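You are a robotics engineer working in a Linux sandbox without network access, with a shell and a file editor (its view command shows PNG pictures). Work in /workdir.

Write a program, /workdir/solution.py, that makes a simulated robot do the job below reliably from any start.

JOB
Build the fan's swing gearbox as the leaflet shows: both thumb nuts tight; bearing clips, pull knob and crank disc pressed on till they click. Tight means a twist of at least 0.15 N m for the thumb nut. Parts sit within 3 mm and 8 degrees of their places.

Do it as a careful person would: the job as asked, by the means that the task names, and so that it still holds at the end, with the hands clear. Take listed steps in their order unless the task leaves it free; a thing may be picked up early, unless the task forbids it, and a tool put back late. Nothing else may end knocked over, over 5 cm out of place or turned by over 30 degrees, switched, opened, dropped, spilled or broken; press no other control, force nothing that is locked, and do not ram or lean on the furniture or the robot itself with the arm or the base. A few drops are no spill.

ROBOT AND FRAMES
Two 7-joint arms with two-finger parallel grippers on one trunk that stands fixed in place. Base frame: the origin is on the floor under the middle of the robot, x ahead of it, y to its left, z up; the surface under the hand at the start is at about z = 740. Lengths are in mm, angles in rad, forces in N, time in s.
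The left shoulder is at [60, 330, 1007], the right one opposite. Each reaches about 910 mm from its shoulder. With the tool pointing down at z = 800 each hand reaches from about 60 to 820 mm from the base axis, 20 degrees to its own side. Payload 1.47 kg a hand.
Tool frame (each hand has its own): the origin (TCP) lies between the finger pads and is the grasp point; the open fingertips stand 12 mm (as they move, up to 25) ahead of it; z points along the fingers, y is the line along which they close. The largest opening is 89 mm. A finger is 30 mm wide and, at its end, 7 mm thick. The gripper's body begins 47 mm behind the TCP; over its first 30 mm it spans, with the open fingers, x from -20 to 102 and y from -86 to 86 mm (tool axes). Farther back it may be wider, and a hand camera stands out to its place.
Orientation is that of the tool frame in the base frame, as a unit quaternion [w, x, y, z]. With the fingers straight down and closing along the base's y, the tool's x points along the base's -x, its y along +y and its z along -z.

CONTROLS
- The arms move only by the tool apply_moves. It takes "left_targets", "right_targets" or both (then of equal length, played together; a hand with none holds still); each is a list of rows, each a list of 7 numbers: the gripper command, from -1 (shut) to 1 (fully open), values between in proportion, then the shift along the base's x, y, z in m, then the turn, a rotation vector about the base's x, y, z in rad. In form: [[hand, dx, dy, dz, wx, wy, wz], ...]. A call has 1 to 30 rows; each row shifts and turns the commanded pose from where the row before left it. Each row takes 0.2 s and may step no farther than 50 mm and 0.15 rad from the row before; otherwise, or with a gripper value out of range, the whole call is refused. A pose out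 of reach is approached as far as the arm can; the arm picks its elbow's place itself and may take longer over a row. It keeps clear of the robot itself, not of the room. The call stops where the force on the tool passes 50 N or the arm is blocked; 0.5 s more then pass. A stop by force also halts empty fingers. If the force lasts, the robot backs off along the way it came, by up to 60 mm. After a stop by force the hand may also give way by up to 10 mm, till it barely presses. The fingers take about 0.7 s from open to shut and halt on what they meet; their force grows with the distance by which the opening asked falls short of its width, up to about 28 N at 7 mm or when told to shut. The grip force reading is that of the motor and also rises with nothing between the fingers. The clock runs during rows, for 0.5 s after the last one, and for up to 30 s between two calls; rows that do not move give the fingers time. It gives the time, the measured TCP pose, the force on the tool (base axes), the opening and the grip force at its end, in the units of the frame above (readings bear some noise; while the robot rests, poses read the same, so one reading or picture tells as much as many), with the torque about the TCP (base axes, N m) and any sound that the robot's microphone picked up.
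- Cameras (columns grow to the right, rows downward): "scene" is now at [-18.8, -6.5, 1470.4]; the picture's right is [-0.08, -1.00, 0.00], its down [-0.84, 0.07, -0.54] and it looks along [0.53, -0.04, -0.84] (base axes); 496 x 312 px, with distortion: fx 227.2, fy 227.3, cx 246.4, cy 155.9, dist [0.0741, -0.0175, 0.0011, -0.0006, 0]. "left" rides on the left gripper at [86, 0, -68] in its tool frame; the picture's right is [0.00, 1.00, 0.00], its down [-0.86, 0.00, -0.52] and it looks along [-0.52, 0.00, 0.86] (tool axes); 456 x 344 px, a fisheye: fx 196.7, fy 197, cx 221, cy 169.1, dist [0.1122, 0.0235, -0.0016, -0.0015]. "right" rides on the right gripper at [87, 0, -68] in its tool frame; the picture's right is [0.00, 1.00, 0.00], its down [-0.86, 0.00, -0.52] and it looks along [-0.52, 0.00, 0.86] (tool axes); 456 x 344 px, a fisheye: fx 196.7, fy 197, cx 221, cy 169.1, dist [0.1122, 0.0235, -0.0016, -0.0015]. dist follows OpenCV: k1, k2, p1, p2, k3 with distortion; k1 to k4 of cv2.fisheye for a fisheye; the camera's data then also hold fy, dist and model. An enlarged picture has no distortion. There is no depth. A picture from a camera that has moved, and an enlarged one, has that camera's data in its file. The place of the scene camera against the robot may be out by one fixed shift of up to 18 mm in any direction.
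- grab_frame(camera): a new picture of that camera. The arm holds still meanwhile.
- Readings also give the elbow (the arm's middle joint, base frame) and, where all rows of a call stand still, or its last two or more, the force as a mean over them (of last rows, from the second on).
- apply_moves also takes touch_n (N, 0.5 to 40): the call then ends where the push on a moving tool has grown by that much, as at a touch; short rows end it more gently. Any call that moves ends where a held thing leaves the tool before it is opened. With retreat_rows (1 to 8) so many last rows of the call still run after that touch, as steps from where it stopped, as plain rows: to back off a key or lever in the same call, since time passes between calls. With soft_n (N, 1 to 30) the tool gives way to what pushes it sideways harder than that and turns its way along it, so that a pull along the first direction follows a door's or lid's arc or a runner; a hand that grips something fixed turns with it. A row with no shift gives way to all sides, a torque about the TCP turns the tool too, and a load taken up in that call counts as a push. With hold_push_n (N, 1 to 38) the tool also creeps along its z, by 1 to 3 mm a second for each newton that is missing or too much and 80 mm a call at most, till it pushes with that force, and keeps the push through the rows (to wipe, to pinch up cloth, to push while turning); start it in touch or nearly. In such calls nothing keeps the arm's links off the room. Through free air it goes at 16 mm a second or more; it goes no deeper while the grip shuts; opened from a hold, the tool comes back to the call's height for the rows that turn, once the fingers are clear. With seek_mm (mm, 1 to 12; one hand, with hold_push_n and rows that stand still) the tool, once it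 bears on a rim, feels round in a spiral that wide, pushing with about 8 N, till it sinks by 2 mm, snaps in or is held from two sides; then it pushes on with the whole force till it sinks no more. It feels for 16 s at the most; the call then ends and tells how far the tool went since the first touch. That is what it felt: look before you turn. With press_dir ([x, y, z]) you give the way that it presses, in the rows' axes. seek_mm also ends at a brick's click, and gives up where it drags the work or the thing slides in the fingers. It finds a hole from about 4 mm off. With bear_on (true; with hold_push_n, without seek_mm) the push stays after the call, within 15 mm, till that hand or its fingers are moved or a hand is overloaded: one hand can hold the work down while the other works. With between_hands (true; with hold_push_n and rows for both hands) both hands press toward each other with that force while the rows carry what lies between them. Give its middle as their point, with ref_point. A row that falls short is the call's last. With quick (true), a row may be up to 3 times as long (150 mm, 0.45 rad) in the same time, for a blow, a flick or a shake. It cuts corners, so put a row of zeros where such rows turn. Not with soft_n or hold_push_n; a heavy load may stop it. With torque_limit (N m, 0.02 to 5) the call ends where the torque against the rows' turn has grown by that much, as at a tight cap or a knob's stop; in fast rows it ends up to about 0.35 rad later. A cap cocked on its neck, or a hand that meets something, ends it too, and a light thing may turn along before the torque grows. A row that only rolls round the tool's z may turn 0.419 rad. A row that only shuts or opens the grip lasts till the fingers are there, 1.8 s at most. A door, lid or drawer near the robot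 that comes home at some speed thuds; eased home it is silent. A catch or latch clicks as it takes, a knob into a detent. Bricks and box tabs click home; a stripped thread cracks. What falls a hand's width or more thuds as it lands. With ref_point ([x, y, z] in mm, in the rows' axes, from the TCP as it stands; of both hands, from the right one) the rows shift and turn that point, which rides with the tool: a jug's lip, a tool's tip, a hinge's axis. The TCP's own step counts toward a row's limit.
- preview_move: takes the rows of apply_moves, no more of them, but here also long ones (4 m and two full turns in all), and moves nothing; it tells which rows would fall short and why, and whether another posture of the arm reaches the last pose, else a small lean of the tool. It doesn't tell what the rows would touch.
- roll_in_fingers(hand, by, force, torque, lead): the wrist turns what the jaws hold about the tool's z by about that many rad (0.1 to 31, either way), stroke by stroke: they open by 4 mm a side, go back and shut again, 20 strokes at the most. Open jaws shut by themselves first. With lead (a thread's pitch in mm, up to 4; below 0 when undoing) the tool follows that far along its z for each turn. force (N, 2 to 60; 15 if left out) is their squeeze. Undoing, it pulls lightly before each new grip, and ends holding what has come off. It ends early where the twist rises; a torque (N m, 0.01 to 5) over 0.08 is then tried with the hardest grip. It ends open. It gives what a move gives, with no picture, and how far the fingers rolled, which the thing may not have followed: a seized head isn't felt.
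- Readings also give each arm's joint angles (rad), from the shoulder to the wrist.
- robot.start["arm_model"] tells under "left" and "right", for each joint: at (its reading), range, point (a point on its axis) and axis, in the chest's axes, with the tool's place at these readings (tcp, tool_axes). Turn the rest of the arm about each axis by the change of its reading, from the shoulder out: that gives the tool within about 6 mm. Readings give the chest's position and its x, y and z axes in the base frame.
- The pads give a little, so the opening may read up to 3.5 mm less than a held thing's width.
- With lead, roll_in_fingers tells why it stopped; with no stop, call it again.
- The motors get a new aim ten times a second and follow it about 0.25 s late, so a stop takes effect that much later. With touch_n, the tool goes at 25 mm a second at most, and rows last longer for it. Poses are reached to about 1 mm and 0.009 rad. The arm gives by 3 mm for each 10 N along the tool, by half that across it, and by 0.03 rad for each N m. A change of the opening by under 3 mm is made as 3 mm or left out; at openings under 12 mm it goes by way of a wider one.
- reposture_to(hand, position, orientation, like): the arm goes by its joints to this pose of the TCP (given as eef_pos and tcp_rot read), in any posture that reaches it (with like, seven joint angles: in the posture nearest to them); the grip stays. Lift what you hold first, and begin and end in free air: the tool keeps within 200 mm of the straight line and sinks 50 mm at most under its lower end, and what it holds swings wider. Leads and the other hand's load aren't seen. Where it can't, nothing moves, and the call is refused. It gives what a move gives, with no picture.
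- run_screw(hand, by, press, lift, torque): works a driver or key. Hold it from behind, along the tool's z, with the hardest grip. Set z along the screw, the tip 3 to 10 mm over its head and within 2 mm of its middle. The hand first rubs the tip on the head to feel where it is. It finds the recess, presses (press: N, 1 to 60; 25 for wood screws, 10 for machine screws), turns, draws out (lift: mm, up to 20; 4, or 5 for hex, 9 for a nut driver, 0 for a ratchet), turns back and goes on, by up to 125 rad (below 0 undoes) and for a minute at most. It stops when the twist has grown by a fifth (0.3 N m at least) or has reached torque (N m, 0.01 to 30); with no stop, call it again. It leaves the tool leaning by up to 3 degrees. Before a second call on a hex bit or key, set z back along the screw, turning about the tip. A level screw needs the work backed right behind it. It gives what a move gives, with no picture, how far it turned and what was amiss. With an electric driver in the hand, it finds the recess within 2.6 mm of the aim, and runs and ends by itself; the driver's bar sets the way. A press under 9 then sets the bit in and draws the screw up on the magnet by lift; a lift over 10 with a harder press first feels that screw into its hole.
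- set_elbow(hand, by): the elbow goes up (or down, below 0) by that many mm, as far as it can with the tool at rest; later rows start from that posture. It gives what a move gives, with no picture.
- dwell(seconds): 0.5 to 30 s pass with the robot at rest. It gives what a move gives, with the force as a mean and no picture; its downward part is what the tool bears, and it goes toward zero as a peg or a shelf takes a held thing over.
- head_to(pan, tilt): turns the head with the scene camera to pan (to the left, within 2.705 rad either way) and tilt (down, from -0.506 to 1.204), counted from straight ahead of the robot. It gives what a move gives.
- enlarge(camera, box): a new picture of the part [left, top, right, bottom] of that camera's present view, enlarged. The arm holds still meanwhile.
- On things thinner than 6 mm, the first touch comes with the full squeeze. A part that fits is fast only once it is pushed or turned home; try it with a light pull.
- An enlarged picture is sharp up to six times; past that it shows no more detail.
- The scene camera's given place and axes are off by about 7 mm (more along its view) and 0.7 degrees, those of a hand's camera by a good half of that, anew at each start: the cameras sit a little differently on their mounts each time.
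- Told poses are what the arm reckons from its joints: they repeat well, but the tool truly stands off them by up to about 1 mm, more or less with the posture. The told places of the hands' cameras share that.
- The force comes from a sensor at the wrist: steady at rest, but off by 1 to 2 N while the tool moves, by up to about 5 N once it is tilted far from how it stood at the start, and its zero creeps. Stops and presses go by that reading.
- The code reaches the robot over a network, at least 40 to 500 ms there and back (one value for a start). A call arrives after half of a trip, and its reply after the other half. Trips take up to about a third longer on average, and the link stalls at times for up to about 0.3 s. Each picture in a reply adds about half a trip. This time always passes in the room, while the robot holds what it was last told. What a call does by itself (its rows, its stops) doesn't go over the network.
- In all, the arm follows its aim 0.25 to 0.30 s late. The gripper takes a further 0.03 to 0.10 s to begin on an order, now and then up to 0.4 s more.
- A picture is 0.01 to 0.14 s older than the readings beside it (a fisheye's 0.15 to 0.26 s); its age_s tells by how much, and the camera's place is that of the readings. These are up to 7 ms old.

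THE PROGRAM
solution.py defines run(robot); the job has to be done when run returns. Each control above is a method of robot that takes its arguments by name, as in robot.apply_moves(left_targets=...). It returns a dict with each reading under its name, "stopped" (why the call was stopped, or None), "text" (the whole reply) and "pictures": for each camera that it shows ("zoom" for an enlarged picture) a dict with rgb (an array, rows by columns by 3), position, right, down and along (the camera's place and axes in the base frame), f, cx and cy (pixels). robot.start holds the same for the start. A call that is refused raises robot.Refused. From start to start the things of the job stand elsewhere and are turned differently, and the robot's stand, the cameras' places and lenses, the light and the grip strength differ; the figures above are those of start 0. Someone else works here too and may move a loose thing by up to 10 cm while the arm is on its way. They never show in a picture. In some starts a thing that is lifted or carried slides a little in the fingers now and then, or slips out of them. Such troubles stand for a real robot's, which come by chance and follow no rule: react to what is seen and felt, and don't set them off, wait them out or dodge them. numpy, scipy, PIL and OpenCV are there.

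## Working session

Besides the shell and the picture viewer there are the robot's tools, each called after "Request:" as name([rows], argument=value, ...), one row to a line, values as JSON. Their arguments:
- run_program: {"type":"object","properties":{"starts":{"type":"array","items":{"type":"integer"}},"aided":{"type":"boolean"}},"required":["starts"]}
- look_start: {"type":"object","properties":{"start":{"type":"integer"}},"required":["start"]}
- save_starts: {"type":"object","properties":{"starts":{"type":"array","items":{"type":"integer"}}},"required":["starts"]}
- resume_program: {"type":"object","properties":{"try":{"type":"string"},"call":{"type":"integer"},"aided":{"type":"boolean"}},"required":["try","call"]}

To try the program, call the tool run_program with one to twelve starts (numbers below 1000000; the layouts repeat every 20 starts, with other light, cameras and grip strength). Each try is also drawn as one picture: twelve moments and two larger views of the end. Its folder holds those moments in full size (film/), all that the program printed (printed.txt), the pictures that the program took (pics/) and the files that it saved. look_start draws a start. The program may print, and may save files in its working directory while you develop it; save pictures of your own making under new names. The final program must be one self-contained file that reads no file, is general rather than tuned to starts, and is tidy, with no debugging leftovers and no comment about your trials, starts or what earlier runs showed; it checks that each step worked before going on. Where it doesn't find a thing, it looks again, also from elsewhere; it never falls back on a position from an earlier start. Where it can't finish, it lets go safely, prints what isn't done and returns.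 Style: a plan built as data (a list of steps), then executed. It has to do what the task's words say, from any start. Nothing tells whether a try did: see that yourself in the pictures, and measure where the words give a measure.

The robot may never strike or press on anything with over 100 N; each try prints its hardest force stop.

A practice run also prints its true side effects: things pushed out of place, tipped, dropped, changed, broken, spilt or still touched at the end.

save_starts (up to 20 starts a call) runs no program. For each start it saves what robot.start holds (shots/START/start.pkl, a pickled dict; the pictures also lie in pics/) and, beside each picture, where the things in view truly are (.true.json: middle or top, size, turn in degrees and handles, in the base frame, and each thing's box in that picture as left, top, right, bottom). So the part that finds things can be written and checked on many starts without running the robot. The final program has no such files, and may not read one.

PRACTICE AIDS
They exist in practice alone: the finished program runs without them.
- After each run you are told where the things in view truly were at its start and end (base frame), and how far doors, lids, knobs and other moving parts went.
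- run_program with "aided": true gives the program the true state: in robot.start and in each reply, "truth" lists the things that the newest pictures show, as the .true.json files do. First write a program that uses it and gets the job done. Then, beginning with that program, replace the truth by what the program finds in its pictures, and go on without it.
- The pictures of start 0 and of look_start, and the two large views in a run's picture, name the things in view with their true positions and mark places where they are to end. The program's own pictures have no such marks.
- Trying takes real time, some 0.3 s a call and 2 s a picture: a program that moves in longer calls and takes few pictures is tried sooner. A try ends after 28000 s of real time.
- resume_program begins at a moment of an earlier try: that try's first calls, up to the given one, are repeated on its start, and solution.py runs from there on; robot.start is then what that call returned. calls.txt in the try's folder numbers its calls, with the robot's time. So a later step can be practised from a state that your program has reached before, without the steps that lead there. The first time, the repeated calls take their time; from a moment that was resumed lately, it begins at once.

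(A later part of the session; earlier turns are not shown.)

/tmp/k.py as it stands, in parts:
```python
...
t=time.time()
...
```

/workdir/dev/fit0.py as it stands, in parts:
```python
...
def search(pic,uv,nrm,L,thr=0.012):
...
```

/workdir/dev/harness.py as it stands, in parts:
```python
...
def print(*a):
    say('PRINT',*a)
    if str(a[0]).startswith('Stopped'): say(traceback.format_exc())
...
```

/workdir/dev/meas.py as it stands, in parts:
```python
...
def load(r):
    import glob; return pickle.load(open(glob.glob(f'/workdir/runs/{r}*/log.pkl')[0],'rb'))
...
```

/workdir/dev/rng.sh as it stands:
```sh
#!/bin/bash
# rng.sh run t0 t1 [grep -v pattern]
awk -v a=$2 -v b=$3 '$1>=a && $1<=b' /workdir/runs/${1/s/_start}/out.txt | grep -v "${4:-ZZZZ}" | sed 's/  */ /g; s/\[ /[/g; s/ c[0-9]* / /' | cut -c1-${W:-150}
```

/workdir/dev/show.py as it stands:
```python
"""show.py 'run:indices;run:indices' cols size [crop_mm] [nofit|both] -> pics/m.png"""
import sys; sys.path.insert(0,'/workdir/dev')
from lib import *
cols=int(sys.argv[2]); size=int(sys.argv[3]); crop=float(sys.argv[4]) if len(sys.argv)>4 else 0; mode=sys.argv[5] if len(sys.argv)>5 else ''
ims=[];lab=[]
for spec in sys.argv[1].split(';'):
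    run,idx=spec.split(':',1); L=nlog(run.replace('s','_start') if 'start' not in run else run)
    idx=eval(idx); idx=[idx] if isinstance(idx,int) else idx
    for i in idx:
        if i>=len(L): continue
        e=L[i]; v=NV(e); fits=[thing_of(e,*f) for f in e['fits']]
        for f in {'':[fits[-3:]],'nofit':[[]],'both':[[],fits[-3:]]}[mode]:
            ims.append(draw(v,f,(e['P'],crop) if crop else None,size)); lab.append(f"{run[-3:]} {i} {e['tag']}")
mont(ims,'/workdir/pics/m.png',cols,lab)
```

```bash
cd /workdir; dev/rng.sh 032s193 1380 1640 | cut -c1-170 | head -70; echo; dev/rng.sh 032s200 560 660 | cut -c1-170; grep -h STOPPED runs/032_start187/out.txt | grep -v torque | cut -c1-220
```

```text
1389 v183 RUBBED part [0.2 1.9 47.3] low 33.6 [-0.3 0. 2.9]
1390 v183 feel TOUCH part [-0.3 2.4 47.3] low 33.7 miss [1.1 -0.3 23.9] F [-0.2 0.5 1.1]
1393 v183 feel TOUCH part [-1.8 1.1 47.2] low 33.6 miss [-0.5 0.1 22.3] F [0. 0.3 0.6]
1404 v183 RUBBED part [-1.5 1. 47.1] low 33.4 [-0.5 0.3 2.9]
1405 v183 feel TOUCH part [-1.6 1.1 47.1] low 33.4 miss [0.1 -0.2 23.6] F [-0.1 0.4 1.7]
1408 v183 feel TOUCH part [2.6 -1.4 47.2] low 33.4 miss [0.2 -0.9 22.3] F [-0.1 0.4 0.1]
1419 v183 RUBBED part [2.8 -1.9 47.3] low 33.4 [-0.4 0.4 2.7]
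1420 v183 feel TOUCH part [2.1 -1.1 47.2] low 33.1 miss [0.2 0.6 23.9] F [-0.4 0.7 1.5]
1423 v183 feel TOUCH part [-1.8 -2.3 47.6] low 34.0 miss [-0.8 0.1 22.7] F [-0.2 0.4 0.4]
1434 v183 RUBBED part [-1.6 -2.4 47.3] low 33.8 [-0.3 0.6 2.8]
1435 v183 feel TOUCH part [-1.3 -1.6 47.4] low 33.8 miss [0.7 -0.5 23.7] F [-0.4 0.8 1.1]
1438 v183 feel TOUCH part [0.8 1.4 47.3] low 33.7 miss [-0.2 0.7 22.4] F [-0.3 0.5 0.4]
1449 v183 RUBBED part [1.4 1.3 47.2] low 33.4 [-0.3 0.8 2.5]
1450 v183 feel TOUCH part [0.7 1.2 46.9] low 32.8 miss [-0.3 -0.1 23.4] F [-0.4 0.4 0.9]
1453 v183 feel TOUCH part [-2.2 0.1 47.6] low 33.5 miss [0.2 -0.8 22.7] F [-0.4 0.6 0.4]
1464 v183 RUBBED part [-2.6 0.3 47.4] low 33.5 [-0.2 0.4 3.4]
1466 v183 feel TOUCH part [-2.8 0.4 47.4] low 33.8 miss [0.2 0.4 23.8] F [-0.2 0.5 0.9]
1469 v183 feel TOUCH part [3.2 0.4 47.6] low 34.0 miss [0.4 0. 22.7] F [0. 0.2 0.2]
1480 v183 RUBBED part [3.9 -0. 47.5] low 33.9 [-0.7 1.1 2.8]
1481 v183 feel TOUCH part [3.9 0.7 47.2] low 33.6 miss [0.3 -0.7 23.7] F [-0.6 0.5 1.1]
1484 v183 feel TOUCH part [-3.3 0.5 47.5] low 33.9 miss [-1.1 0.1 22.6] F [-0.2 0.9 0.3]
1495 v183 RUBBED part [-3. 0.3 47.4] low 33.8 [-0.3 0.6 3. ]
1496 v183 feel TOUCH part [-3.2 0.4 47.4] low 33.8 miss [-0.1 -0.1 23.9] F [-0.2 0.6 1.2]
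1499 v183 feel TOUCH part [2.8 -1.3 47.4] low 33.8 miss [0.3 0.4 22.5] F [-0.3 0.5 0.2]
1510 v183 RUBBED part [3.2 -1.6 47.3] low 33.6 [-0.1 0.8 3. ]
1512 v183 feel TOUCH part [3.5 -1.3 47.3] low 33.7 miss [0. -0.7 23.8] F [-0.4 0.4 1.5]
1512 v183 PRINT Trying to put on the cover: the gear cover does not go into its seat.
1518 v184 track review gearbox at [586.8 0.2 776. ] lean 0 yaw -89.7 err ? ev [0.7 0.58 3057.88] moved [0.23 -0.27 0. ]
1518 v184 track review crank disc at [505.4 -174.7 756.9] lean 0 yaw -65.0 err [0.4 -0.7 -0.1] ev [0.75 0.8 185.52] moved [0.59 -0.87 0. ]
1518 v184 track review thumb nut at [465.7 74.7 754.4] lean 0 yaw -255.4 err [-0.3 -0.3 0.4] ev [0.69 0.75 168.71] moved [-0.05 -0.35 0. ]
1518 v184 goal [472. -22.5 783.6] yaw -120 tilt -0 lean 0 0.0s
1526 v184 feel free part [21.9 -113.7 27.8] low 14.2 miss [1. 0.2 0.4] F [-0.3 0.5 -0.6]
1526 v185 load [0.2 -0. 0.2] pitch 0.1 [0.84 0.95 424.23] err [0.2 -0. 0.5]
1529 v185 feel TOUCH part [21.6 -113.4 13.8] low 0.3 miss [1.3 0.4 3.5] F [-0.1 0.3 0.3]
1540 v187 locate gear cover at [473.2 -22.4 761.4] lean 0 yaw 60.3 err [-0.8 -0.4 0.4] ev [0.91 0.89 1411.5 ] merit 35.9 OK 3.7s
1540 v187 grasp gear cover 0.50 left w59 o73 pitch -0 tip [0. 0. 11.3] tool [473.2 -22.4 780.3] yaw 60 tilt 0 0.3s
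1566 v188 track glance gear cover at [473.3 -22.4 761.4] lean 0 yaw 60.0 err [-0.7 -0.4 0.4] ev [0.96 0.98 556.45] moved [0.13 -0.01 0. ]
1571 v188 feel free tips [21.8 -113.2 30.3] miss [0.4 0.3 -0.8] F [0.5 -0.5 -0.7]
1571 v189 track glance gear cover at [473.6 -22.5 761.4] lean 0 yaw 60.0 err [-0.4 -0.5 0.4] ev [0.9 0.92 691.29] moved [0.29 -0.15 0. ]
1573 v189 feel free tips [21.6 -112.8 14.3] miss [0.5 0.6 -0.4] F [0.5 0. -0.4]
1575 v189 opening 58.9 asked 52 N 18.5
1578 v190 load [0. -0.1 0. ] pitch 0.1 [0.79 0.95 423.06] err [-0.5 -0.6 0.2]
1578 v190 goal [586.9 -0.5 794.1] yaw -90 tilt -0 lean 0 0.0s
1590 v191 track glance gearbox at [586.9 -0.2 776.1] lean 0 yaw -90.0 err ? ev [0.72 0.56 2928.32] moved [0.17 -0.41 0.02]
1594 v192 load [-0.1 0.1 -0.1] pitch -0.3 [0.8 0.84 422.73] err [-0.3 -0.4 -0.1]
1598 v192 feel free part [-0.5 -0. 52. ] low 38.6 miss [-0. 0.5 0.4] F [0.5 -0.2 -0.9]
1598 v194 load [0.3 0.1 0.3] pitch 0.1 [0.78 0.82 422.97] err [0. 0.6 -0.2]
1604 v194 feel TOUCH part [-0.1 -0. 27.5] low 13.9 miss [-0. 0.1 2.6] F [0.6 -0.5 -0.3]
1618 v196 track measure gearbox at [592.2 -0. 776. ] lean 0 yaw -90.5 err [5.2 -0. 0.4] ev [0.09 0.25 4888.83] moved [5.27 0.19 -0.1 ]
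1618 v196 track measure gearbox at [586.7 -0.6 776.4] lean 0 yaw -90.2 err [-0.3 -0.6 0.8] ev [0.76 0.96 1685.61] moved [-0.22 -0.39 0.3 ]
1618 v196 MEASURE gear cover True miss [0.2 -0.1 0.1] ang 0.3 ev [0.89 0.94 1154.59] err [-0.4 -0.8 -0.2]
1618 v196 STEP put on the first thumb nut real 2613 cpu 199
1618 v196 grasp thumb nut 1.10 left w22 o36 pitch -0 tip [0. 0. 4.3] tool [465.8 75.1 777.2] yaw 45 tilt 0 1.0s
1636 v197 track glance thumb nut at [466. 74.8 754.4] lean 0 yaw 44.5 err [-0. -0.2 0.4] ev [0.88 0.64 162.92] moved [0.25 -0.31 0. ]

 562 v90 track measure gearbox at [487.5 -49.1 774.5] lean 0 yaw -89.8 err [-0.5 -0.1 0.5] ev [0.59 0.58 2527.11] moved [1.92 -0.8 0.42]
 562 v90 track measure gearbox at [487.5 -49.1 774.5] lean 0 yaw -89.8 err [-0.5 -0.1 0.5] ev [0.61 0.59 2534.86] moved [1.97 -0.76 0.4 ]
 562 v90 MEASURE bearing clip True miss [-0.1 -1. -1.6] ang 3.6 ev [0.66 0.76 212.98] err [1.3 -0.6 -1.5]
 562 v90 STEP press the second bearing clip home real 1010 cpu 112
 567 v91 track glance gearbox at [487.2 -49.2 774.5] lean 0 yaw -89.8 err [-0.8 -0.2 0.5] ev [0.76 0.97 1999.95] moved [-0.29 -0.13 -0.05]
 572 v92 track glance gearbox at [487. -49.4 774.4] lean 0 yaw -89.8 err [-1. -0.4 0.4] ev [0.7 0.74 2022.69] moved [-0.2 -0.21 -0.02]
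 578 v92 feel free tips [-45.9 -19.5 31.1] miss [-0.4 -0.4 0.1] F [-0.2 -0.1 0.5]
 580 v92 feel TOUCH tips [-46.1 -19.5 26.9] miss [-0.5 -0.2 3.9] F [-0.1 -0.1 1.1]
 582 v92 force [-2.3 2.4 11.5] tips [-45.3 -18.8 26.8]
 583 v92 force [-5.1 4.1 18.8] tips [-45.3 -18.6 26.7]
 585 v92 force [-5.1 4.1 23. ] tips [-45.1 -18.6 26.7]
 586 v92 force [-6.3 6.2 29.8] tips [-45. -18.6 26.7]
 587 v92 force [-7.6 7.1 36.1] tips [-45. -18.4 26.7]
 588 v92 force [-7.2 6.2 37.5] tips [-44.8 -18.2 26.7]
 590 v92 force [-6. 5.5 39.1] tips [-44.8 -18.1 26.6]
 597 v94 track measure gearbox at [488. -49.8 774.6] lean 0 yaw -89.8 err [0. 0.2 0.6] ev [0.64 0.7 2343.57] moved [1.01 -0.42 0.21]
 597 v94 track measure gearbox at [488. -49.8 774.6] lean 0 yaw -89.8 err [0. 0.2 0.6] ev [0.63 0.7 2392.03] moved [1.01 -0.41 0.21]
 597 v94 MEASURE bearing clip False miss [-0.2 -2.3 2.4] ang 2.7 ev [0.47 0.32 161.18] err [1.6 -0.2 2.6]
 597 v94 PRINT Trying to press the second bearing clip home: the bearing clip is not in its seat.
 601 v95 track review gearbox at [488.2 -49.5 774.6] lean 0 yaw -89.9 err ? ev [0.63 0.75 2342.96] moved [0.12 0.33 0. ]
 601 v95 track review yellow double gear at [418.1 12.9 759.9] lean 0 yaw -232.5 err [0.1 -0.1 -0.1] ev [0.71 0.93 312.12] moved [-0.49 0.03 0. ]
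 601 v95 track review crank disc at [571.5 -133.5 756.9] lean 0 yaw -92.9 err [0.5 0.5 -0.1] ev [0.79 0.79 240.2 ] moved [-0.02 0.95 0. ]
 601 v95 track review thumb nut at [551.8 -35.6 754.4] lean 0 yaw -0.0 err [-0.2 0.4 0.4] ev [0.77 0.83 153.57] moved [-0.92 0.73 0. ]
 601 v95 track review thumb nut at [640.1 -141. 746.4] lean 0 yaw -166.9 err [0.1 1. 0.4] ev [0.68 0.8 150.26] moved [-0.72 1.5 0. ]
 601 v95 track review short brass axle at [561.5 121.1 765. ] lean 0 yaw -82.6 err [-0.5 0.1 0. ] ev [0.52 0.64 82.7 ] moved [-0.16 0.47 0. ]
 601 v95 track review gear spacer at [417.9 80. 756.4] lean 0 yaw 0.0 err [-0.1 0. 0.4] ev [0.79 0.72 133.15] moved [0.28 0.48 0. ]
 607 v97 locate bearing clip at [464.5 -3.2 767.7] lean 5 yaw -179.6 err [-0.5 -0.2 -0.3] ev [0.78 0.92 247.99] merit 11.3 OK 12.7s
 607 v97 grasp bearing clip 1.17 left w19 o33 pitch -0 tip [-6. 0. 4.9] tool [456.7 -4.1 791.2] yaw 0 tilt -4 0.2s
 624 v98 track glance bearing clip at [464.5 -3.7 767.7] lean 5 yaw 0.8 err [-0.5 -0.7 -0.3] ev [0.77 0.9 74.68] moved [0.05 -0.5 0. ]
 628 v98 feel free tips [-45.5 -29.5 31.8] miss [-0.1 0. -0.5] F [0.4 -0.1 0.4]
 628 v99 track glance bearing clip at [465.3 -3.2 767.7] lean 5 yaw 1.6 err [0.3 -0.2 -0.3] ev [0.83 0.94 116.84] moved [0.76 0.46 0. ]
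 630 v99 feel free tips [-45.7 -29.3 19.1] miss [-0.6 -0.8 0.2] F [0.1 -0.4 0.3]
 631 v99 opening 18.9 asked 11.6 N 16.8
 634 v100 load [-0.2 -0.1 -0.2] pitch 0.0 [0.77 0.65 80.26] err [0.8 -0.6 -1.2]
 634 v100 goal [463.1 -3.1 793.2] yaw 0 tilt -0 lean 0 0.0s
 637 v101 track glance gearbox at [488. -50. 774.5] lean 0 yaw -89.8 err [-0. 0. 0.5] ev [0.78 0.96 1944.5 ] moved [-0.17 -0.49 -0.04]
 642 v102 load [-0. -0. -0.] pitch 0.0 [0.77 0.64 80.27] err [0.9 -0.1 -0.6]
 648 v102 feel free part [-46. -18.9 29.1] low 23.2 miss [-0.1 -0.5 -0.5] F [-0.1 -0.5 0.5]
 648 v103 track glance gearbox at [487.3 -49.5 774.3] lean 0 yaw -89.9 err [-0.7 0.5 0.3] ev [0.64 0.64 1721.95] moved [-0.69 0.48 -0.11]
 648 v104 load [0. 0.1 0. ] pitch 0.0 [0.78 0.9 80.28] err [0.8 -1. -0.9]
 651 v104 feel TOUCH part [-45.8 -19.1 24.3] low 18.4 miss [-0.2 -0.8 5.7] F [0.2 -0.6 0.6]
1152 c520 v142 STOPPED apply_moves stopped in row 2 (left hand): the force on the tool passed its limit at 50 N (the readings are from after the stop); the commanded pose is now the mea
```

```bash
cd /workdir; dev/rng.sh 032s193 1255 1380 | cut -c1-170 | head -48; echo; dev/rng.sh 032s187 1060 1260 | cut -c1-190; echo;  dev/rng.sh 032s200 535 562 | cut -c1-170; dev/rng.sh 032s200 651 700 | cut -c1-170
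```

```text
1255 v172 load [-0. 0.1 -0. ] pitch 0.0 [0.57 0.74 82.14] err [-0.8 0.5 -0.5]
1258 v172 feel free part [-25.4 0.1 64.3] low 59.8 miss [0.1 0. -1.1] F [-0.9 0.6 -0.1]
1258 v173 track glance gearbox at [587. 0.2 776. ] lean 0 yaw -89.7 err ? ev [0.7 0.95 2066.47] moved [-0.13 -0. 0.02]
1258 v174 load [-0.5 -0.1 -0.5] pitch 0.0 [0.6 0.71 81.68] err [-0.6 1.1 -0.3]
1265 v174 feel TOUCH part [-24.9 0.8 31.5] low 26.9 miss [0.8 -0.5 2.8] F [-0.3 0.1 0.5]
1275 v176 track measure gearbox at [586.9 0.1 775.9] lean 0 yaw -89.8 err ? ev [0.67 0.98 3052.37] moved [-0.12 -0.11 -0.1 ]
1275 v176 track measure gearbox at [586.9 -0. 775.9] lean 0 yaw -89.8 err ? ev [0.68 0.98 3068.89] moved [-0.11 -0.19 -0.07]
1275 v176 MEASURE clutch sleeve True miss [0.4 0.6 -0.6] ang 0.6 ev [0.71 0.69 194.43] err [-0.5 0.1 -0.5]
1275 v176 STEP put on the cover real 1855 cpu 185
1275 v176 grasp gear cover 0.56 right w59 o73 pitch -0 tip [0. 0. 15.3] tool [576.8 -303.9 784.3] yaw 47 tilt -0 0.5s
1283 v177 track glance gear cover at [577.1 -303.9 761.4] lean 0 yaw 47.3 err [0.1 0.1 0.4] ev [0.97 0.97 550.29] moved [0.32 -0.02 0. ]
1288 v177 feel free tips [304.1 -11.5 31. ] miss [-0.5 -0.3 -0.1] F [-0.1 0.4 -0.3]
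1288 v178 track glance gear cover at [577. -303.7 761.4] lean 0 yaw 47.3 err [0. 0.3 0.4] ev [0.9 0.89 695.26] moved [-0.06 0.26 0. ]
1290 v178 feel free tips [304.2 -11. 18.6] miss [0.1 -0.6 -0.1] F [-0.1 0.5 -0.2]
1292 v178 opening 59.1 asked 52 N 18.7
1295 v179 load [0.3 -0. 0.3] pitch 0.3 [0.8 0.79 423.86] err [-0.1 -0.1 -0.1]
1295 v179 goal [586.9 -0.7 798.1] yaw -90 tilt -0 lean 0 0.0s
1304 v180 track glance gearbox at [586.5 0.5 776. ] lean 0 yaw -89.8 err ? ev [0.67 0.52 2968.84] moved [-0.39 0.48 -0.03]
1308 v181 load [-0.3 -0.2 -0.3] pitch 0.1 [0.74 0.76 431.15] err [-0.6 0.6 0.4]
1312 v181 feel free part [-0.1 -0.2 51.3] low 37.9 miss [-0.2 0. -0.4] F [-0.2 0.7 -0.6]
1312 v183 load [-0.2 0.3 -0.2] pitch -0.3 [0.83 0.72 422.91] err [-0.4 0.3 0.4]
1317 v183 feel TOUCH part [-0.1 -0.2 47.1] low 33.5 miss [-0.2 0. 22.2] F [-0.3 0.7 0.1]
1328 v183 RUBBED part [-0.3 0.1 47. ] low 33.2 [-0.1 0.6 2.7]
1329 v183 feel TOUCH part [-0.7 0.4 47. ] low 33.0 miss [0.5 0.5 23.5] F [-0.2 0.3 1.3]
1332 v183 feel TOUCH part [-1.5 -0.7 47.5] low 33.4 miss [-0.5 0. 22.6] F [-0.2 0.3 0.5]
1343 v183 RUBBED part [-0.4 0.1 47.4] low 33.5 [0.1 0.3 2.8]
1344 v183 feel TOUCH part [-0.8 0. 47.4] low 33.8 miss [0.5 -0.8 23.9] F [-0.3 0.3 1.3]
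1347 v183 feel TOUCH part [1.1 -0.4 47.4] low 33.8 miss [-0.4 0.5 22.5] F [-0.1 0.3 0.7]
1358 v183 RUBBED part [1.9 -0.5 47.2] low 33.6 [0. 0.3 2.6]
1360 v183 feel TOUCH part [1.1 -0.4 47.3] low 33.7 miss [0. 0. 23.7] F [-0.3 0.4 1.5]
1362 v183 feel TOUCH part [-0. -1. 47.6] low 33.9 miss [0.6 0.1 22.7] F [-0.1 0.4 0.1]
1373 v183 RUBBED part [0.7 -1.9 47.5] low 33.9 [-0.1 0.7 2.3]
1375 v183 feel TOUCH part [0.4 -1.9 47.5] low 33.9 miss [-0.9 -0.5 24. ] F [-0.2 0.7 1.3]
1378 v183 feel TOUCH part [-0.4 1.2 47.3] low 33.6 miss [-0.5 0.5 22.4] F [0. 0.7 0.5]

1060 v129 feel free part [24.9 -0.1 41.6] low 14.6 miss [-0.1 0.3 -0.1] F [-0.1 -0.4 -0.3]
1060 v130 track glance gearbox at [637.7 51.1 776.1] lean 0 yaw -90.1 err ? ev [0.71 0.97 1875.33] moved [-0.13 -0.2 0.05]
1060 v131 load [-0.1 -0.1 -0.1] pitch -0.0 [0.39 0.17 33.65] err [0.6 0.3 0.8]
1065 v131 feel TOUCH part [25.5 -0.4 29.7] low 2.7 miss [-0.4 -0.3 3.2] F [0.5 -0.5 -0.2]
1078 v133 track measure gearbox at [637.8 51.2 776.5] lean 0 yaw -90.1 err ? ev [0.77 0.98 1819.5 ] moved [0.01 0.12 0.35]
1078 v133 track measure gearbox at [637.7 51.2 776.5] lean 0 yaw -90.2 err ? ev [0.79 0.98 1912.52] moved [-0.01 0.13 0.36]
1078 v133 MEASURE long steel axle True miss [0.1 -0.1 0.2] ang 0.6 ev [0.77 -0.05 167.98] err [-0.5 -0.2 0.7]
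1078 v133 STEP put on the worm wheel real 1652 cpu 176
1078 v133 grasp white worm wheel 3.18 left w31 o45 pitch -0 tip [10.5 0. 3. ] tool [409.7 43.8 776.5] yaw -65 tilt -29 4.6s
1087 v134 track glance white worm wheel at [412.3 45.2 754.9] lean 30 yaw -69.7 err [-0.7 2.2 1.9] ev [0.47 0.58 284.66] moved [-0.01 0.29 0. ]
1096 v134 feel free tips [18.7 -224.8 32.2] miss [-0.5 -0.1 0.1] F [-0.2 -0.6 -0.1]
1096 v135 track glance white worm wheel at [411.5 44.8 754.9] lean 30 yaw -69.2 err [-1.5 1.8 1.9] ev [0.36 0.22 269.39] moved [-0.83 -0.38 0. ]
1096 v135 PRINT Trying to put on the worm wheel: the white worm wheel is not where it was.
1102 v136 track review large red gear at [501.8 -95.4 757.1] lean 0 yaw -55.1 err [-0.2 -0.4 0.1] ev [0.66 0.92 238.19] moved [0.04 0.1 0. ]
1111 v138 locate white worm wheel at [412.1 45. 755.2] lean 30 yaw -54.0 err [-0.9 2. 2.2] ev [0.49 0.67 571.58] merit 8.7 OK 9.0s
1128 v140 locate pull knob at [424.3 -168.2 758.4] lean 90 yaw -163.0 err [-0.7 -0.2 0.4] ev [0.74 0.81 356.33] merit 13.3 OK 2.5s
1128 v140 grasp white worm wheel 3.14 left w31 o45 pitch -0 tip [-10.5 0. 3. ] tool [409.4 43.9 776.7] yaw 113 tilt 29 4.0s
1140 v141 track glance white worm wheel at [411.6 45.6 755.2] lean 30 yaw -247.8 err [-1.4 2.6 2.2] ev [0.45 0.38 276.52] moved [-0.5 0.69 0. ]
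1147 v141 feel free tips [18. -224.9 31.2] miss [0.2 -0.3 -1. ] F [0.2 -0.6 0.3]
1147 v142 track glance white worm wheel at [411.6 45.4 755.2] lean 30 yaw -247.0 err [-1.4 2.4 2.2] ev [0.39 0.47 256.15] moved [0.02 -0.2 0. ]
1150 v142 feel free tips [16.5 -221.6 7.4] miss [0.3 0.2 -1.1] F [0. -0.6 0.3]
1152 v142 STOPPED apply_moves stopped in row 2 (left hand): the force on the tool passed its limit at 50 N (the readings are from after the stop); the
1154 v142 PRINT Trying to put on the worm wheel: the fingers did not shut on the white worm wheel.
1159 v143 track review yellow double gear at [430.2 227.6 759.9] lean 0 yaw 0.0 err [-0.8 0.6 -0.1] ev [0.73 0.82 279.04] moved [-0.28 0.49 0. ]
1159 v143 track review white worm wheel at [411.3 45.3 755.2] lean 30 yaw -253.3 err [5.3 8.3 7.2] ev [0.21 0.09 251.16] moved [-0.3 -0.08 0. ]
1169 v145 locate white worm wheel at [405.2 37.5 748.5] lean 0 yaw -223.2 err [-0.8 0.5 0.5] ev [0.65 0.39 559.2 ] merit 10.6 OK 2.7s
1169 v145 grasp white worm wheel 2.29 left w31 o45 pitch -0 tip [7.5 0. 3. ] tool [397.7 37.3 767.6] yaw -178 tilt -0 1.9s
1177 v146 track glance white worm wheel at [405.2 37. 748.5] lean 0 yaw -178.2 err [-0.8 0. 0.5] ev [0.75 0.45 290.03] moved [-0.03 -0.51 0. ]
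1183 v146 feel free tips [15.1 -240.3 13.6] miss [-0.2 -0.2 0.2] F [0.2 -0.8 -0.1]
1183 v147 track glance white worm wheel at [405.2 37.5 748.5] lean 0 yaw -178.2 err [-0.8 0.5 0.5] ev [0.53 0.45 269.54] moved [0.04 0.47 0. ]
1186 v147 feel free tips [14.1 -240.1 -3.6] miss [-0.1 0.3 0. ] F [0.2 -0.8 -0.2]
1188 v147 opening 31.1 asked 24.2 N 16.3
1194 v148 load [-0. -0. -0.] pitch -0.0 [0.66 0.51 175.06] err [-0.9 0.6 0.3]
1194 v148 goal [637.8 69.4 789.5] yaw -90 tilt 0 lean 0 0.1s
1199 v149 track glance gearbox at [637.2 51.6 776.1] lean 0 yaw -90.2 err ? ev [0.69 0.96 2054.73] moved [-0.5 0.37 0.02]
1205 v150 load [0.2 0. 0.2] pitch -0.0 [0.6 -0.04 175.19] err [-0.1 0.7 0.1]
1208 v150 feel free part [-26. 0. 69.6] low 61.0 miss [-0. 0.4 0.1] F [-0.1 -0.8 -0.1]
1208 v151 track glance gearbox at [637.6 51.6 776.2] lean 0 yaw -90.1 err [-0.4 0.6 0.5] ev [0.69 0.98 1689.8 ] moved [0.34 -0.05 0.02]
1208 v152 load [-0.1 0. -0.1] pitch -0.0 [0.65 -0.11 175.17] err [-0.6 0.5 -0.3]
1216 v152 feel free part [-25.8 0.4 19.3] low 10.8 miss [0.3 0.3 -0.4] F [0.1 -1.2 0.1]
1228 v154 track measure gearbox at [637.4 51.5 776.2] lean 0 yaw -90.2 err ? ev [0.7 0.98 3423.1 ] moved [-0.14 -0.07 0.04]
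1228 v154 track measure gearbox at [637.4 51.5 776.2] lean 0 yaw -90.2 err ? ev [0.71 0.98 3669.74] moved [-0.13 -0.07 0.01]
1228 v154 MEASURE white worm wheel True miss [0.2 0.1 -0.2] ang 2.8 ev [0.59 0.19 450.32] err [-0.4 -0.2 0. ]
1228 v154 STEP put on the double gear real 1804 cpu 200
1228 v154 grasp yellow double gear 1.26 left w33 o47 pitch -0 tip [0. 0. 7.3] tool [430.5 227.1 779.7] yaw 135 tilt 0 2.6s
1238 v155 track glance yellow double gear at [430.2 227.3 759.9] lean 0 yaw -225.0 err [-0.8 0.3 -0.1] ev [0.69 0.64 304.38] moved [-0.3 0.25 0. ]
1244 v155 feel free tips [-175.1 -207.9 27.2] miss [-0.2 -0.1 -1. ] F [0.4 -0.9 0. ]
1244 v156 track glance yellow double gear at [430.2 227.8 759.9] lean 0 yaw -225.0 err [-0.8 0.8 -0.1] ev [0.54 0.61 279.59] moved [0.02 0.47 0. ]
1246 v156 feel free tips [-175.6 -207.5 8. ] miss [0.2 -0.1 -0.7] F [0.2 -1.1 0. ]
1248 v156 opening 33.1 asked 26.2 N 16.4
1252 v157 load [0. 0.2 0. ] pitch -0.0 [0.48 0.77 191.02] err [-0.3 0.9 -0.2]
1252 v157 goal [637.3 53.3 788.9] yaw -90 tilt 0 lean 0 0.1s
1258 v158 track glance gearbox at [637.4 51.5 776.1] lean 0 yaw -90.2 err ? ev [0.7 0.97 2344.45] moved [-0.07 -0.04 -0.04]

 539 v85 track glance gearbox at [487. -49.6 774.5] lean 0 yaw -89.7 err [-1. -0.6 0.5] ev [0.79 0.98 2030.43] moved [-0.96 0.05 -0.02]
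 542 v86 load [0. 0.1 0. ] pitch -0.0 [0.75 0.56 80.44] err [0.2 -0.4 0.3]
 546 v86 feel free part [-46.1 -19.5 30.1] low 24.2 miss [-0.5 -0.2 0.5] F [0. -0.2 0.8]
 546 v87 track glance gearbox at [485.5 -48.3 774.1] lean 0 yaw -89.3 err ? ev [0.51 0.41 1692.84] moved [-1.48 1.22 -0.36]
 546 v88 load [0.3 0. 0.3] pitch -0.0 [0.72 0.53 80.44] err [0.2 -0.5 0.6]
 550 v88 feel TOUCH part [-45.9 -19.8 20.4] low 14.5 miss [-0.7 -0.5 1.8] F [-0.4 -1.5 0.8]
 562 v90 track measure gearbox at [487.5 -49.1 774.5] lean 0 yaw -89.8 err [-0.5 -0.1 0.5] ev [0.59 0.58 2527.11] moved [1.92 -0.8 0.42]
 562 v90 track measure gearbox at [487.5 -49.1 774.5] lean 0 yaw -89.8 err [-0.5 -0.1 0.5] ev [0.61 0.59 2534.86] moved [1.97 -0.76 0.4 ]
 562 v90 MEASURE bearing clip True miss [-0.1 -1. -1.6] ang 3.6 ev [0.66 0.76 212.98] err [1.3 -0.6 -1.5]
 562 v90 STEP press the second bearing clip home real 1010 cpu 112
 651 v104 feel TOUCH part [-45.8 -19.1 24.3] low 18.4 miss [-0.2 -0.8 5.7] F [0.2 -0.6 0.6]
 661 v104 RUBBED part [-46.5 -18.5 22.5] low 16.6 [0.1 0. 0.4]
 662 v104 feel TOUCH part [-46.6 -18.4 20.8] low 14.9 miss [0.7 0.8 1.9] F [0. -0.1 0.6]
 672 v106 track measure gearbox at [487.4 -49.1 774.5] lean 0 yaw -89.5 err [-0.6 -0.1 0.5] ev [0.61 0.62 2567.67] moved [0.07 0.42 0.16]
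 672 v106 track measure gearbox at [487.4 -49.1 774.5] lean 0 yaw -89.6 err [-0.6 -0.1 0.5] ev [0.63 0.63 2583.62] moved [0.09 0.39 0.16]
 672 v106 MEASURE bearing clip True miss [0.2 0.1 1.5] ang 1.8 ev [0.8 0.84 254.39] err [0.1 -0. -0.4]
 677 v107 track glance gearbox at [487.2 -49.4 774.4] lean 0 yaw -89.5 err [-0.8 -0.4 0.4] ev [0.79 0.95 2019.5 ] moved [-0.15 -0.31 -0.05]
 680 v108 track glance gearbox at [487.1 -49.3 774.4] lean 0 yaw -89.6 err [-0.9 -0.3 0.4] ev [0.71 0.75 2056.29] moved [-0.13 0.11 -0.01]
 684 v108 feel free tips [-46.3 -19. 30.6] miss [0.1 -0.1 -0.4] F [-0.1 -0.2 0.5]
 685 v108 feel TOUCH tips [-46. -17.9 28.3] miss [1.2 -0.4 5.3] F [0. -0.4 0.6]
 687 v108 force [-2.7 1.6 11.9] tips [-45.8 -17.3 27.9]
 688 v108 HEARD heard: snap
 688 v108 force [-4.4 3.6 16.5] tips [-45.6 -17.7 26.8]
 693 v108 STEP put in the brass axle real 1288 cpu 130
 693 v108 grasp short brass axle 0.71 left w6 o20 pitch -0 tip [0. 0. 18.5] tool [561.7 120.7 791.1] yaw 142 tilt 0 1.7s
```

```bash
cd /workdir; mkdir -p pics; python3 dev/show.py '032s193:176,180,182,184,191,193' 3 450; cp pics/m.png pics/a.png; python3 dev/show.py '032s187:137,138,142,145' 4 400 70 both; cp pics/m.png pics/b.png;  python3 dev/show.py '032s200:87,89,90,93,94,96' 3 450; cp pics/m.png pics/c.png
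```

```text
(no output)
```

View /workdir/pics/a.png

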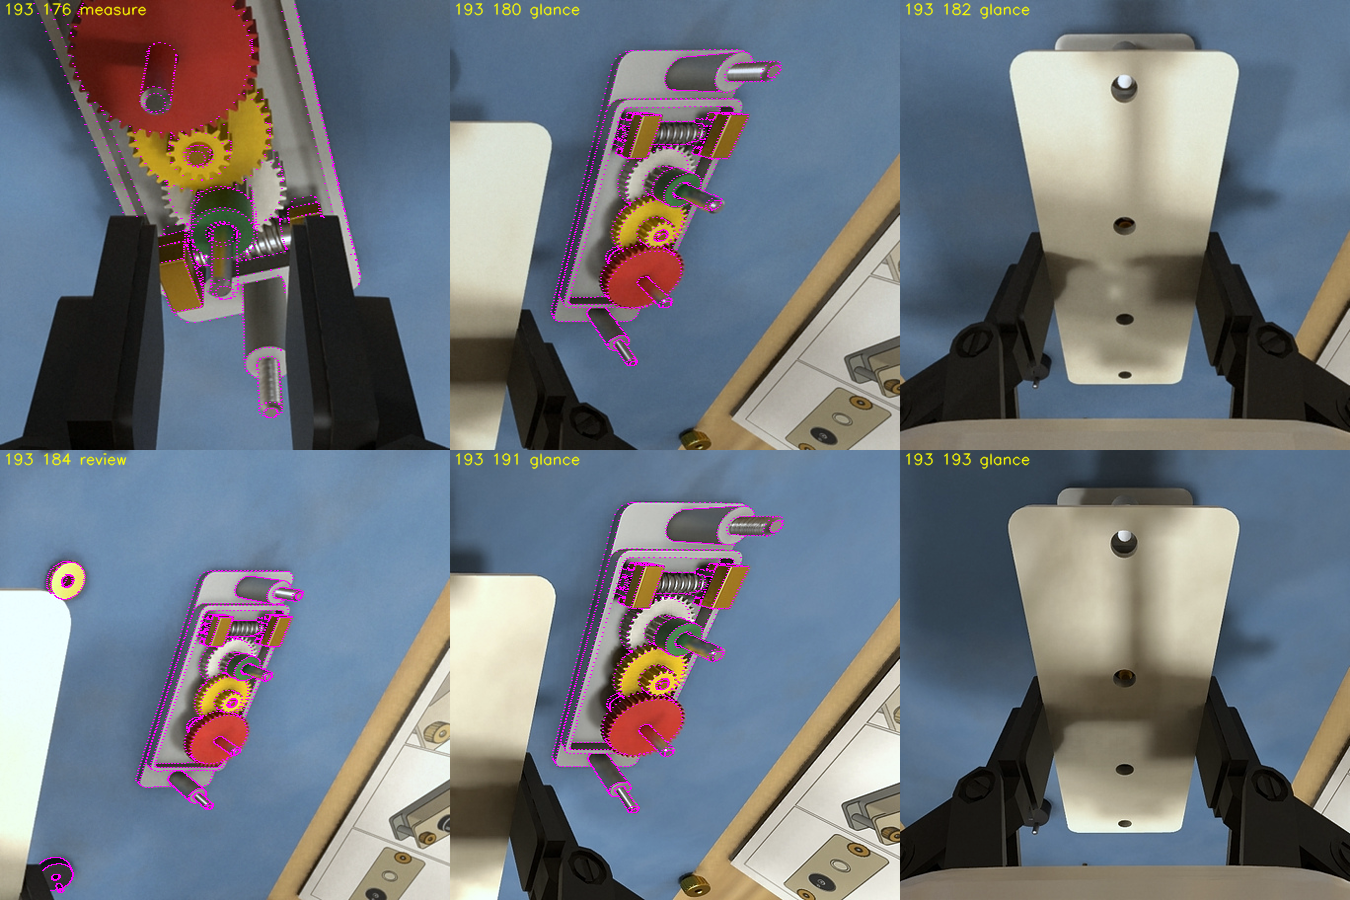

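```bash
cd /workdir; python3 - <<'E'
import pickle,cv2,numpy as np
L=pickle.load(open('runs/032_start193/log.pkl','rb'))
ims=[]
for i,box in ((181,None),(183,None),(192,None),(194,None)):
    im=cv2.imdecode(L[i]['pic']['rgb'],1); ims.append(cv2.resize(im,(680,680)))
cv2.imwrite('pics/m.png',np.vstack([np.hstack(ims[:2]),np.hstack(ims[2:])]))
for i in range(172,197):
    print(i,L[i]['tag'],[(t['name'][:10],np.round(t['centre'],1).tolist()) for t in L[i]['truth'] if 'steel axle' in t['name'] or 'case' in t['name'] or 'cover' in t['name']])
E
```

```text
172 check_load [('long steel', [587.0, -25.0, 777.0]), ('long steel', [587.0, 26.0, 777.0]), ('gear cover', [577.0, -304.0, 761.0]), ('gear case', [587.0, 0.0, 774.0])]
173 glance [('long steel', [587.0, -25.0, 777.0]), ('long steel', [587.0, 26.0, 777.0]), ('gear cover', [577.0, -304.0, 761.0])]
174 check_load [('long steel', [587.0, -25.0, 777.0]), ('long steel', [587.0, 26.0, 777.0]), ('gear cover', [577.0, -304.0, 761.0]), ('gear case', [587.0, 0.0, 774.0])]
175 measure [('long steel', [587.0, -25.0, 777.0]), ('long steel', [588.0, 25.0, 777.0]), ('gear cover', [577.0, -304.0, 761.0])]
176 measure [('long steel', [587.0, -25.0, 777.0]), ('long steel', [588.0, 25.0, 777.0]), ('gear cover', [577.0, -304.0, 761.0])]
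177 glance [('long steel', [587.0, -25.0, 777.0]), ('long steel', [588.0, 25.0, 777.0]), ('gear cover', [577.0, -304.0, 761.0]), ('gear case', [587.0, 0.0, 774.0])]
178 glance [('long steel', [587.0, -25.0, 777.0]), ('long steel', [588.0, 25.0, 777.0]), ('gear cover', [577.0, -304.0, 761.0]), ('gear case', [587.0, 0.0, 774.0])]
179 check_load [('long steel', [587.0, -25.0, 777.0]), ('long steel', [588.0, 25.0, 777.0]), ('gear cover', [576.0, -304.0, 829.0]), ('gear case', [587.0, 0.0, 774.0])]
180 glance [('long steel', [587.0, -25.0, 777.0]), ('long steel', [588.0, 25.0, 777.0]), ('gear cover', [472.0, -20.0, 829.0])]
181 check_load [('long steel', [587.0, -25.0, 777.0]), ('long steel', [588.0, 25.0, 777.0]), ('gear cover', [587.0, 0.0, 829.0]), ('gear case', [587.0, 0.0, 774.0])]
182 glance [('long steel', [587.0, -25.0, 777.0]), ('long steel', [588.0, 25.0, 777.0]), ('gear cover', [587.0, 0.0, 799.0])]
183 check_load [('long steel', [587.0, -25.0, 777.0]), ('long steel', [588.0, 25.0, 777.0]), ('gear cover', [587.0, 0.0, 799.0])]
184 review [('long steel', [587.0, -26.0, 777.0]), ('long steel', [587.0, 25.0, 777.0]), ('gear cover', [356.0, 14.0, 989.0])]
185 check_load [('long steel', [587.0, -26.0, 777.0]), ('long steel', [587.0, 25.0, 777.0]), ('gear cover', [473.0, -22.0, 775.0])]
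186 inspect [('long steel', [587.0, -26.0, 777.0]), ('long steel', [587.0, 26.0, 777.0]), ('gear cover', [474.0, -22.0, 761.0])]
187 inspect [('long steel', [587.0, -26.0, 777.0]), ('long steel', [587.0, 26.0, 777.0]), ('gear cover', [474.0, -22.0, 761.0])]
188 glance [('long steel', [587.0, -26.0, 777.0]), ('long steel', [587.0, 26.0, 777.0]), ('gear cover', [474.0, -22.0, 761.0])]
189 glance [('long steel', [587.0, -26.0, 777.0]), ('long steel', [587.0, 26.0, 777.0]), ('gear cover', [474.0, -22.0, 761.0])]
190 check_load [('long steel', [587.0, -26.0, 777.0]), ('long steel', [587.0, 26.0, 777.0]), ('gear cover', [474.0, -22.0, 829.0])]
191 glance [('long steel', [587.0, -26.0, 777.0]), ('long steel', [587.0, 26.0, 777.0]), ('gear cover', [472.0, -20.0, 830.0])]
192 check_load [('long steel', [587.0, -26.0, 777.0]), ('long steel', [587.0, 26.0, 777.0]), ('gear cover', [587.0, 0.0, 830.0]), ('gear case', [587.0, 0.0, 774.0])]
193 glance [('long steel', [587.0, -26.0, 777.0]), ('long steel', [587.0, 26.0, 777.0]), ('gear cover', [587.0, 0.0, 800.0])]
194 check_load [('long steel', [587.0, -26.0, 777.0]), ('long steel', [587.0, 26.0, 777.0]), ('gear cover', [587.0, 0.0, 800.0])]
195 measure [('long steel', [587.0, -26.0, 777.0]), ('long steel', [587.0, 25.0, 777.0]), ('gear cover', [587.0, 0.0, 776.0]), ('gear case', [587.0, 0.0, 774.0])]
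196 measure [('long steel', [587.0, -26.0, 777.0]), ('long steel', [587.0, 25.0, 777.0]), ('gear cover', [587.0, 0.0, 776.0]), ('gear case', [587.0, 0.0, 774.0])]
```

View /workdir/pics/b.png

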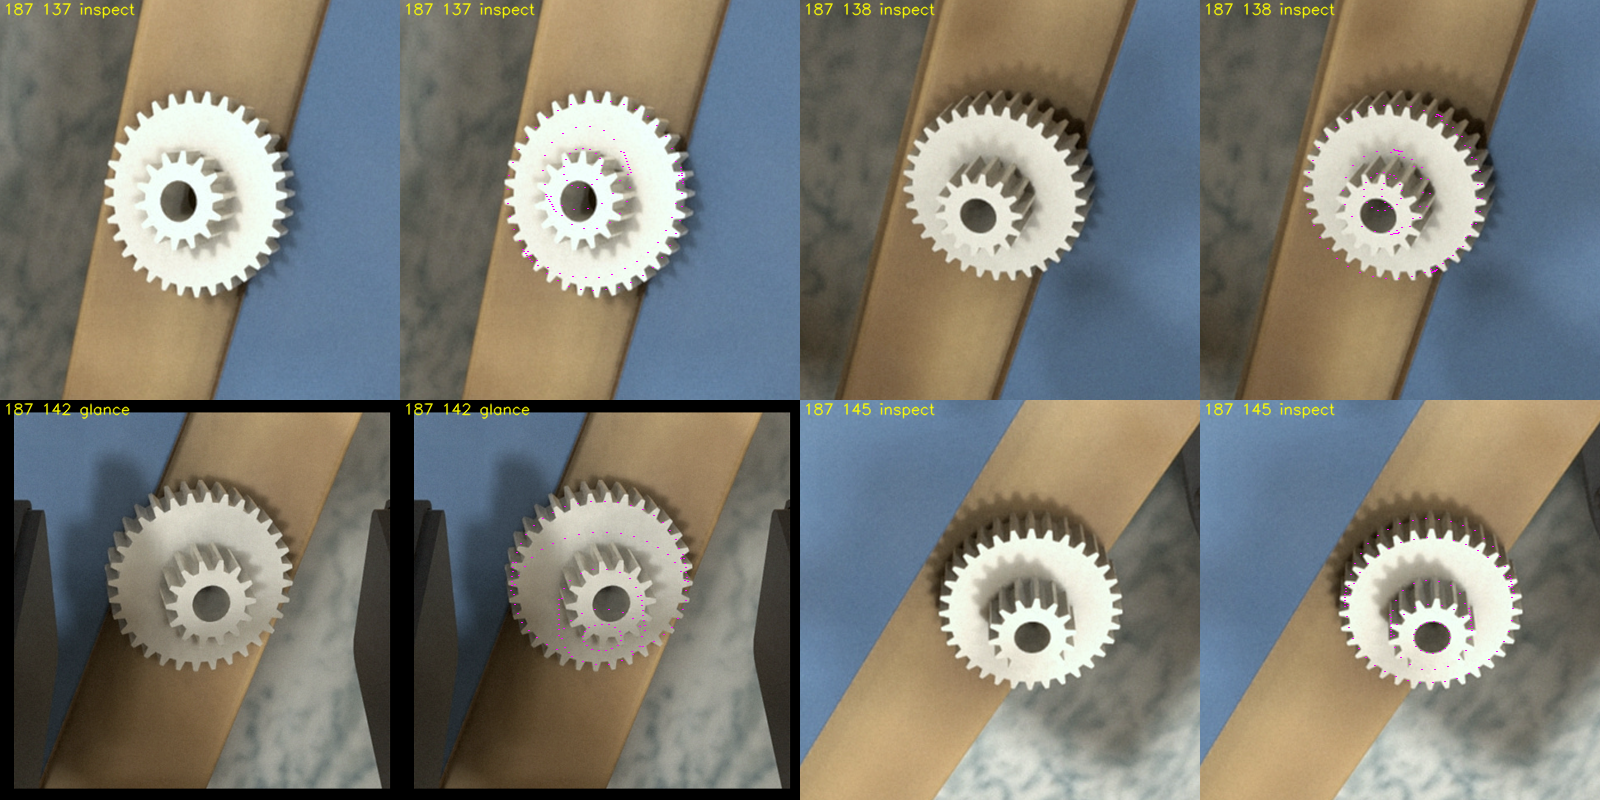

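View /workdir/pics/c.png

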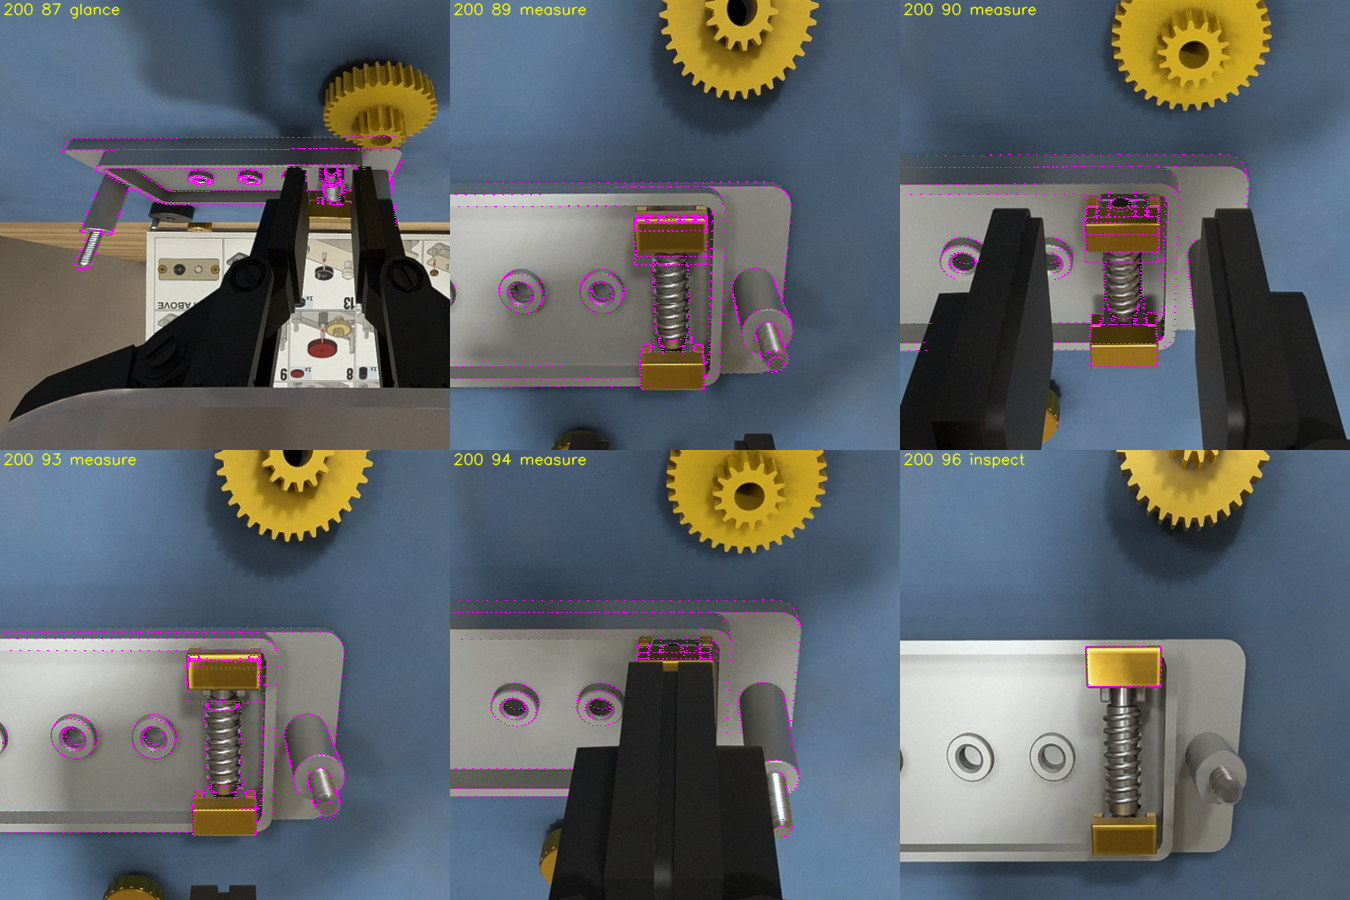

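```bash
cd /workdir; cat > dev/tries.py <<'E'
import sys,glob,re,collections
tab=collections.OrderedDict()
for f in sorted(sum([glob.glob('/workdir/runs/%s_*/out.txt'%r) for r in sys.argv[1:]],[])):
    step=None;n=0;rub=0;last=''
    for l in open(f):
        m=re.search(r'STEP (.*) real',l)
        if m or 'END real' in l:
            if step and not step.startswith(('press','tighten')): tab.setdefault(re.sub('first |second ','',step),[]).append('%d%s'%(n,'r'*(rub>0)))
            step=m and m.group(1);n=0;rub=0
        if re.search(r'feel TOUCH part',l) and 'RUBBED' not in last:
            p=[float(x) for x in re.search(r'part \[([^\]]*)\]',l).group(1).split()]
            if abs(p[0])<80 and abs(p[1])<30: n+=1
        if 'RUBBED' in l: rub+=1
        last=l
for k,v in tab.items(): print('%-30s'%k,dict(sorted(collections.Counter(v).items(),key=lambda x:int(x[0].strip('r')))))
E
python3 dev/tries.py 029 031 032; python3 - <<'E'
import pickle,numpy as np
L=pickle.load(open('/workdir/runs/032_start200/log.pkl','rb'))
for i in range(84,98):
    print(i,L[i]['tag'],[(t['name'][:10],np.round(t['centre'],1).tolist()) for t in L[i]['truth'] if 'clip' in t['name'] or 'case' in t['name']])
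E
```

```text
lay the worm in its bearings   {'0': 14, '1': 7, '1r': 1}
put on the bearing clip        {'0': 1, '1': 27, '1r': 15, '2r': 1}
put in the brass axle          {'1': 12, '1r': 9}
put in the steel axle          {'0': 4, '1': 31, '1r': 6, '2r': 1}
put on the worm wheel          {'0': 20}
put on the double gear         {'1': 18, '2': 2}
put on the spacer              {'0': 1, '1': 18, '3': 1}
put on the red gear            {'1': 14, '2': 2, '3': 2, '5': 2}
put on the clutch sleeve       {'1': 20}
put on the cover               {'1r': 1, '1': 16, '2r': 2, '2': 2, '3r': 1, '5r': 1, '14r': 1}
put on the thumb nut           {'1r': 5, '1': 31}
put on the pull knob           {'1': 4, '5': 3, '6r': 1}
put on the crank disc          {'1': 8}
84 check_load [('bearing cl', [506.0, -2.0, 768.0]), ('bearing cl', [513.0, 323.0, 829.0])]
85 glance [('bearing cl', [506.0, -2.0, 768.0]), ('bearing cl', [549.0, -2.0, 823.0]), ('gear case', [488.0, -49.0, 774.0])]
86 check_load [('bearing cl', [506.0, -2.0, 768.0]), ('bearing cl', [467.0, -3.0, 832.0]), ('gear case', [488.0, -49.0, 774.0])]
87 glance [('bearing cl', [506.0, -2.0, 768.0]), ('bearing cl', [467.0, -3.0, 777.0])]
88 check_load [('bearing cl', [506.0, -2.0, 768.0]), ('bearing cl', [467.0, -3.0, 777.0])]
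89 measure [('bearing cl', [506.0, -2.0, 768.0]), ('bearing cl', [466.0, -2.0, 768.0]), ('gear case', [488.0, -49.0, 774.0])]
90 measure [('bearing cl', [506.0, -2.0, 768.0]), ('bearing cl', [466.0, -2.0, 768.0])]
91 glance [('bearing cl', [506.0, -2.0, 768.0]), ('bearing cl', [466.0, -2.0, 768.0]), ('gear case', [488.0, -49.0, 774.0])]
92 glance [('bearing cl', [506.0, -2.0, 768.0]), ('bearing cl', [466.0, -2.0, 768.0]), ('gear case', [488.0, -49.0, 774.0])]
93 measure [('bearing cl', [507.0, -3.0, 768.0]), ('bearing cl', [465.0, -3.0, 768.0]), ('gear case', [488.0, -50.0, 774.0])]
94 measure [('bearing cl', [507.0, -3.0, 768.0]), ('bearing cl', [465.0, -3.0, 768.0])]
95 review [('bearing cl', [507.0, -3.0, 768.0]), ('bearing cl', [465.0, -3.0, 768.0])]
96 inspect [('bearing cl', [507.0, -3.0, 768.0]), ('bearing cl', [465.0, -3.0, 768.0]), ('gear case', [488.0, -50.0, 774.0])]
97 inspect [('bearing cl', [507.0, -3.0, 768.0]), ('bearing cl', [465.0, -3.0, 768.0]), ('gear case', [488.0, -50.0, 774.0])]
```

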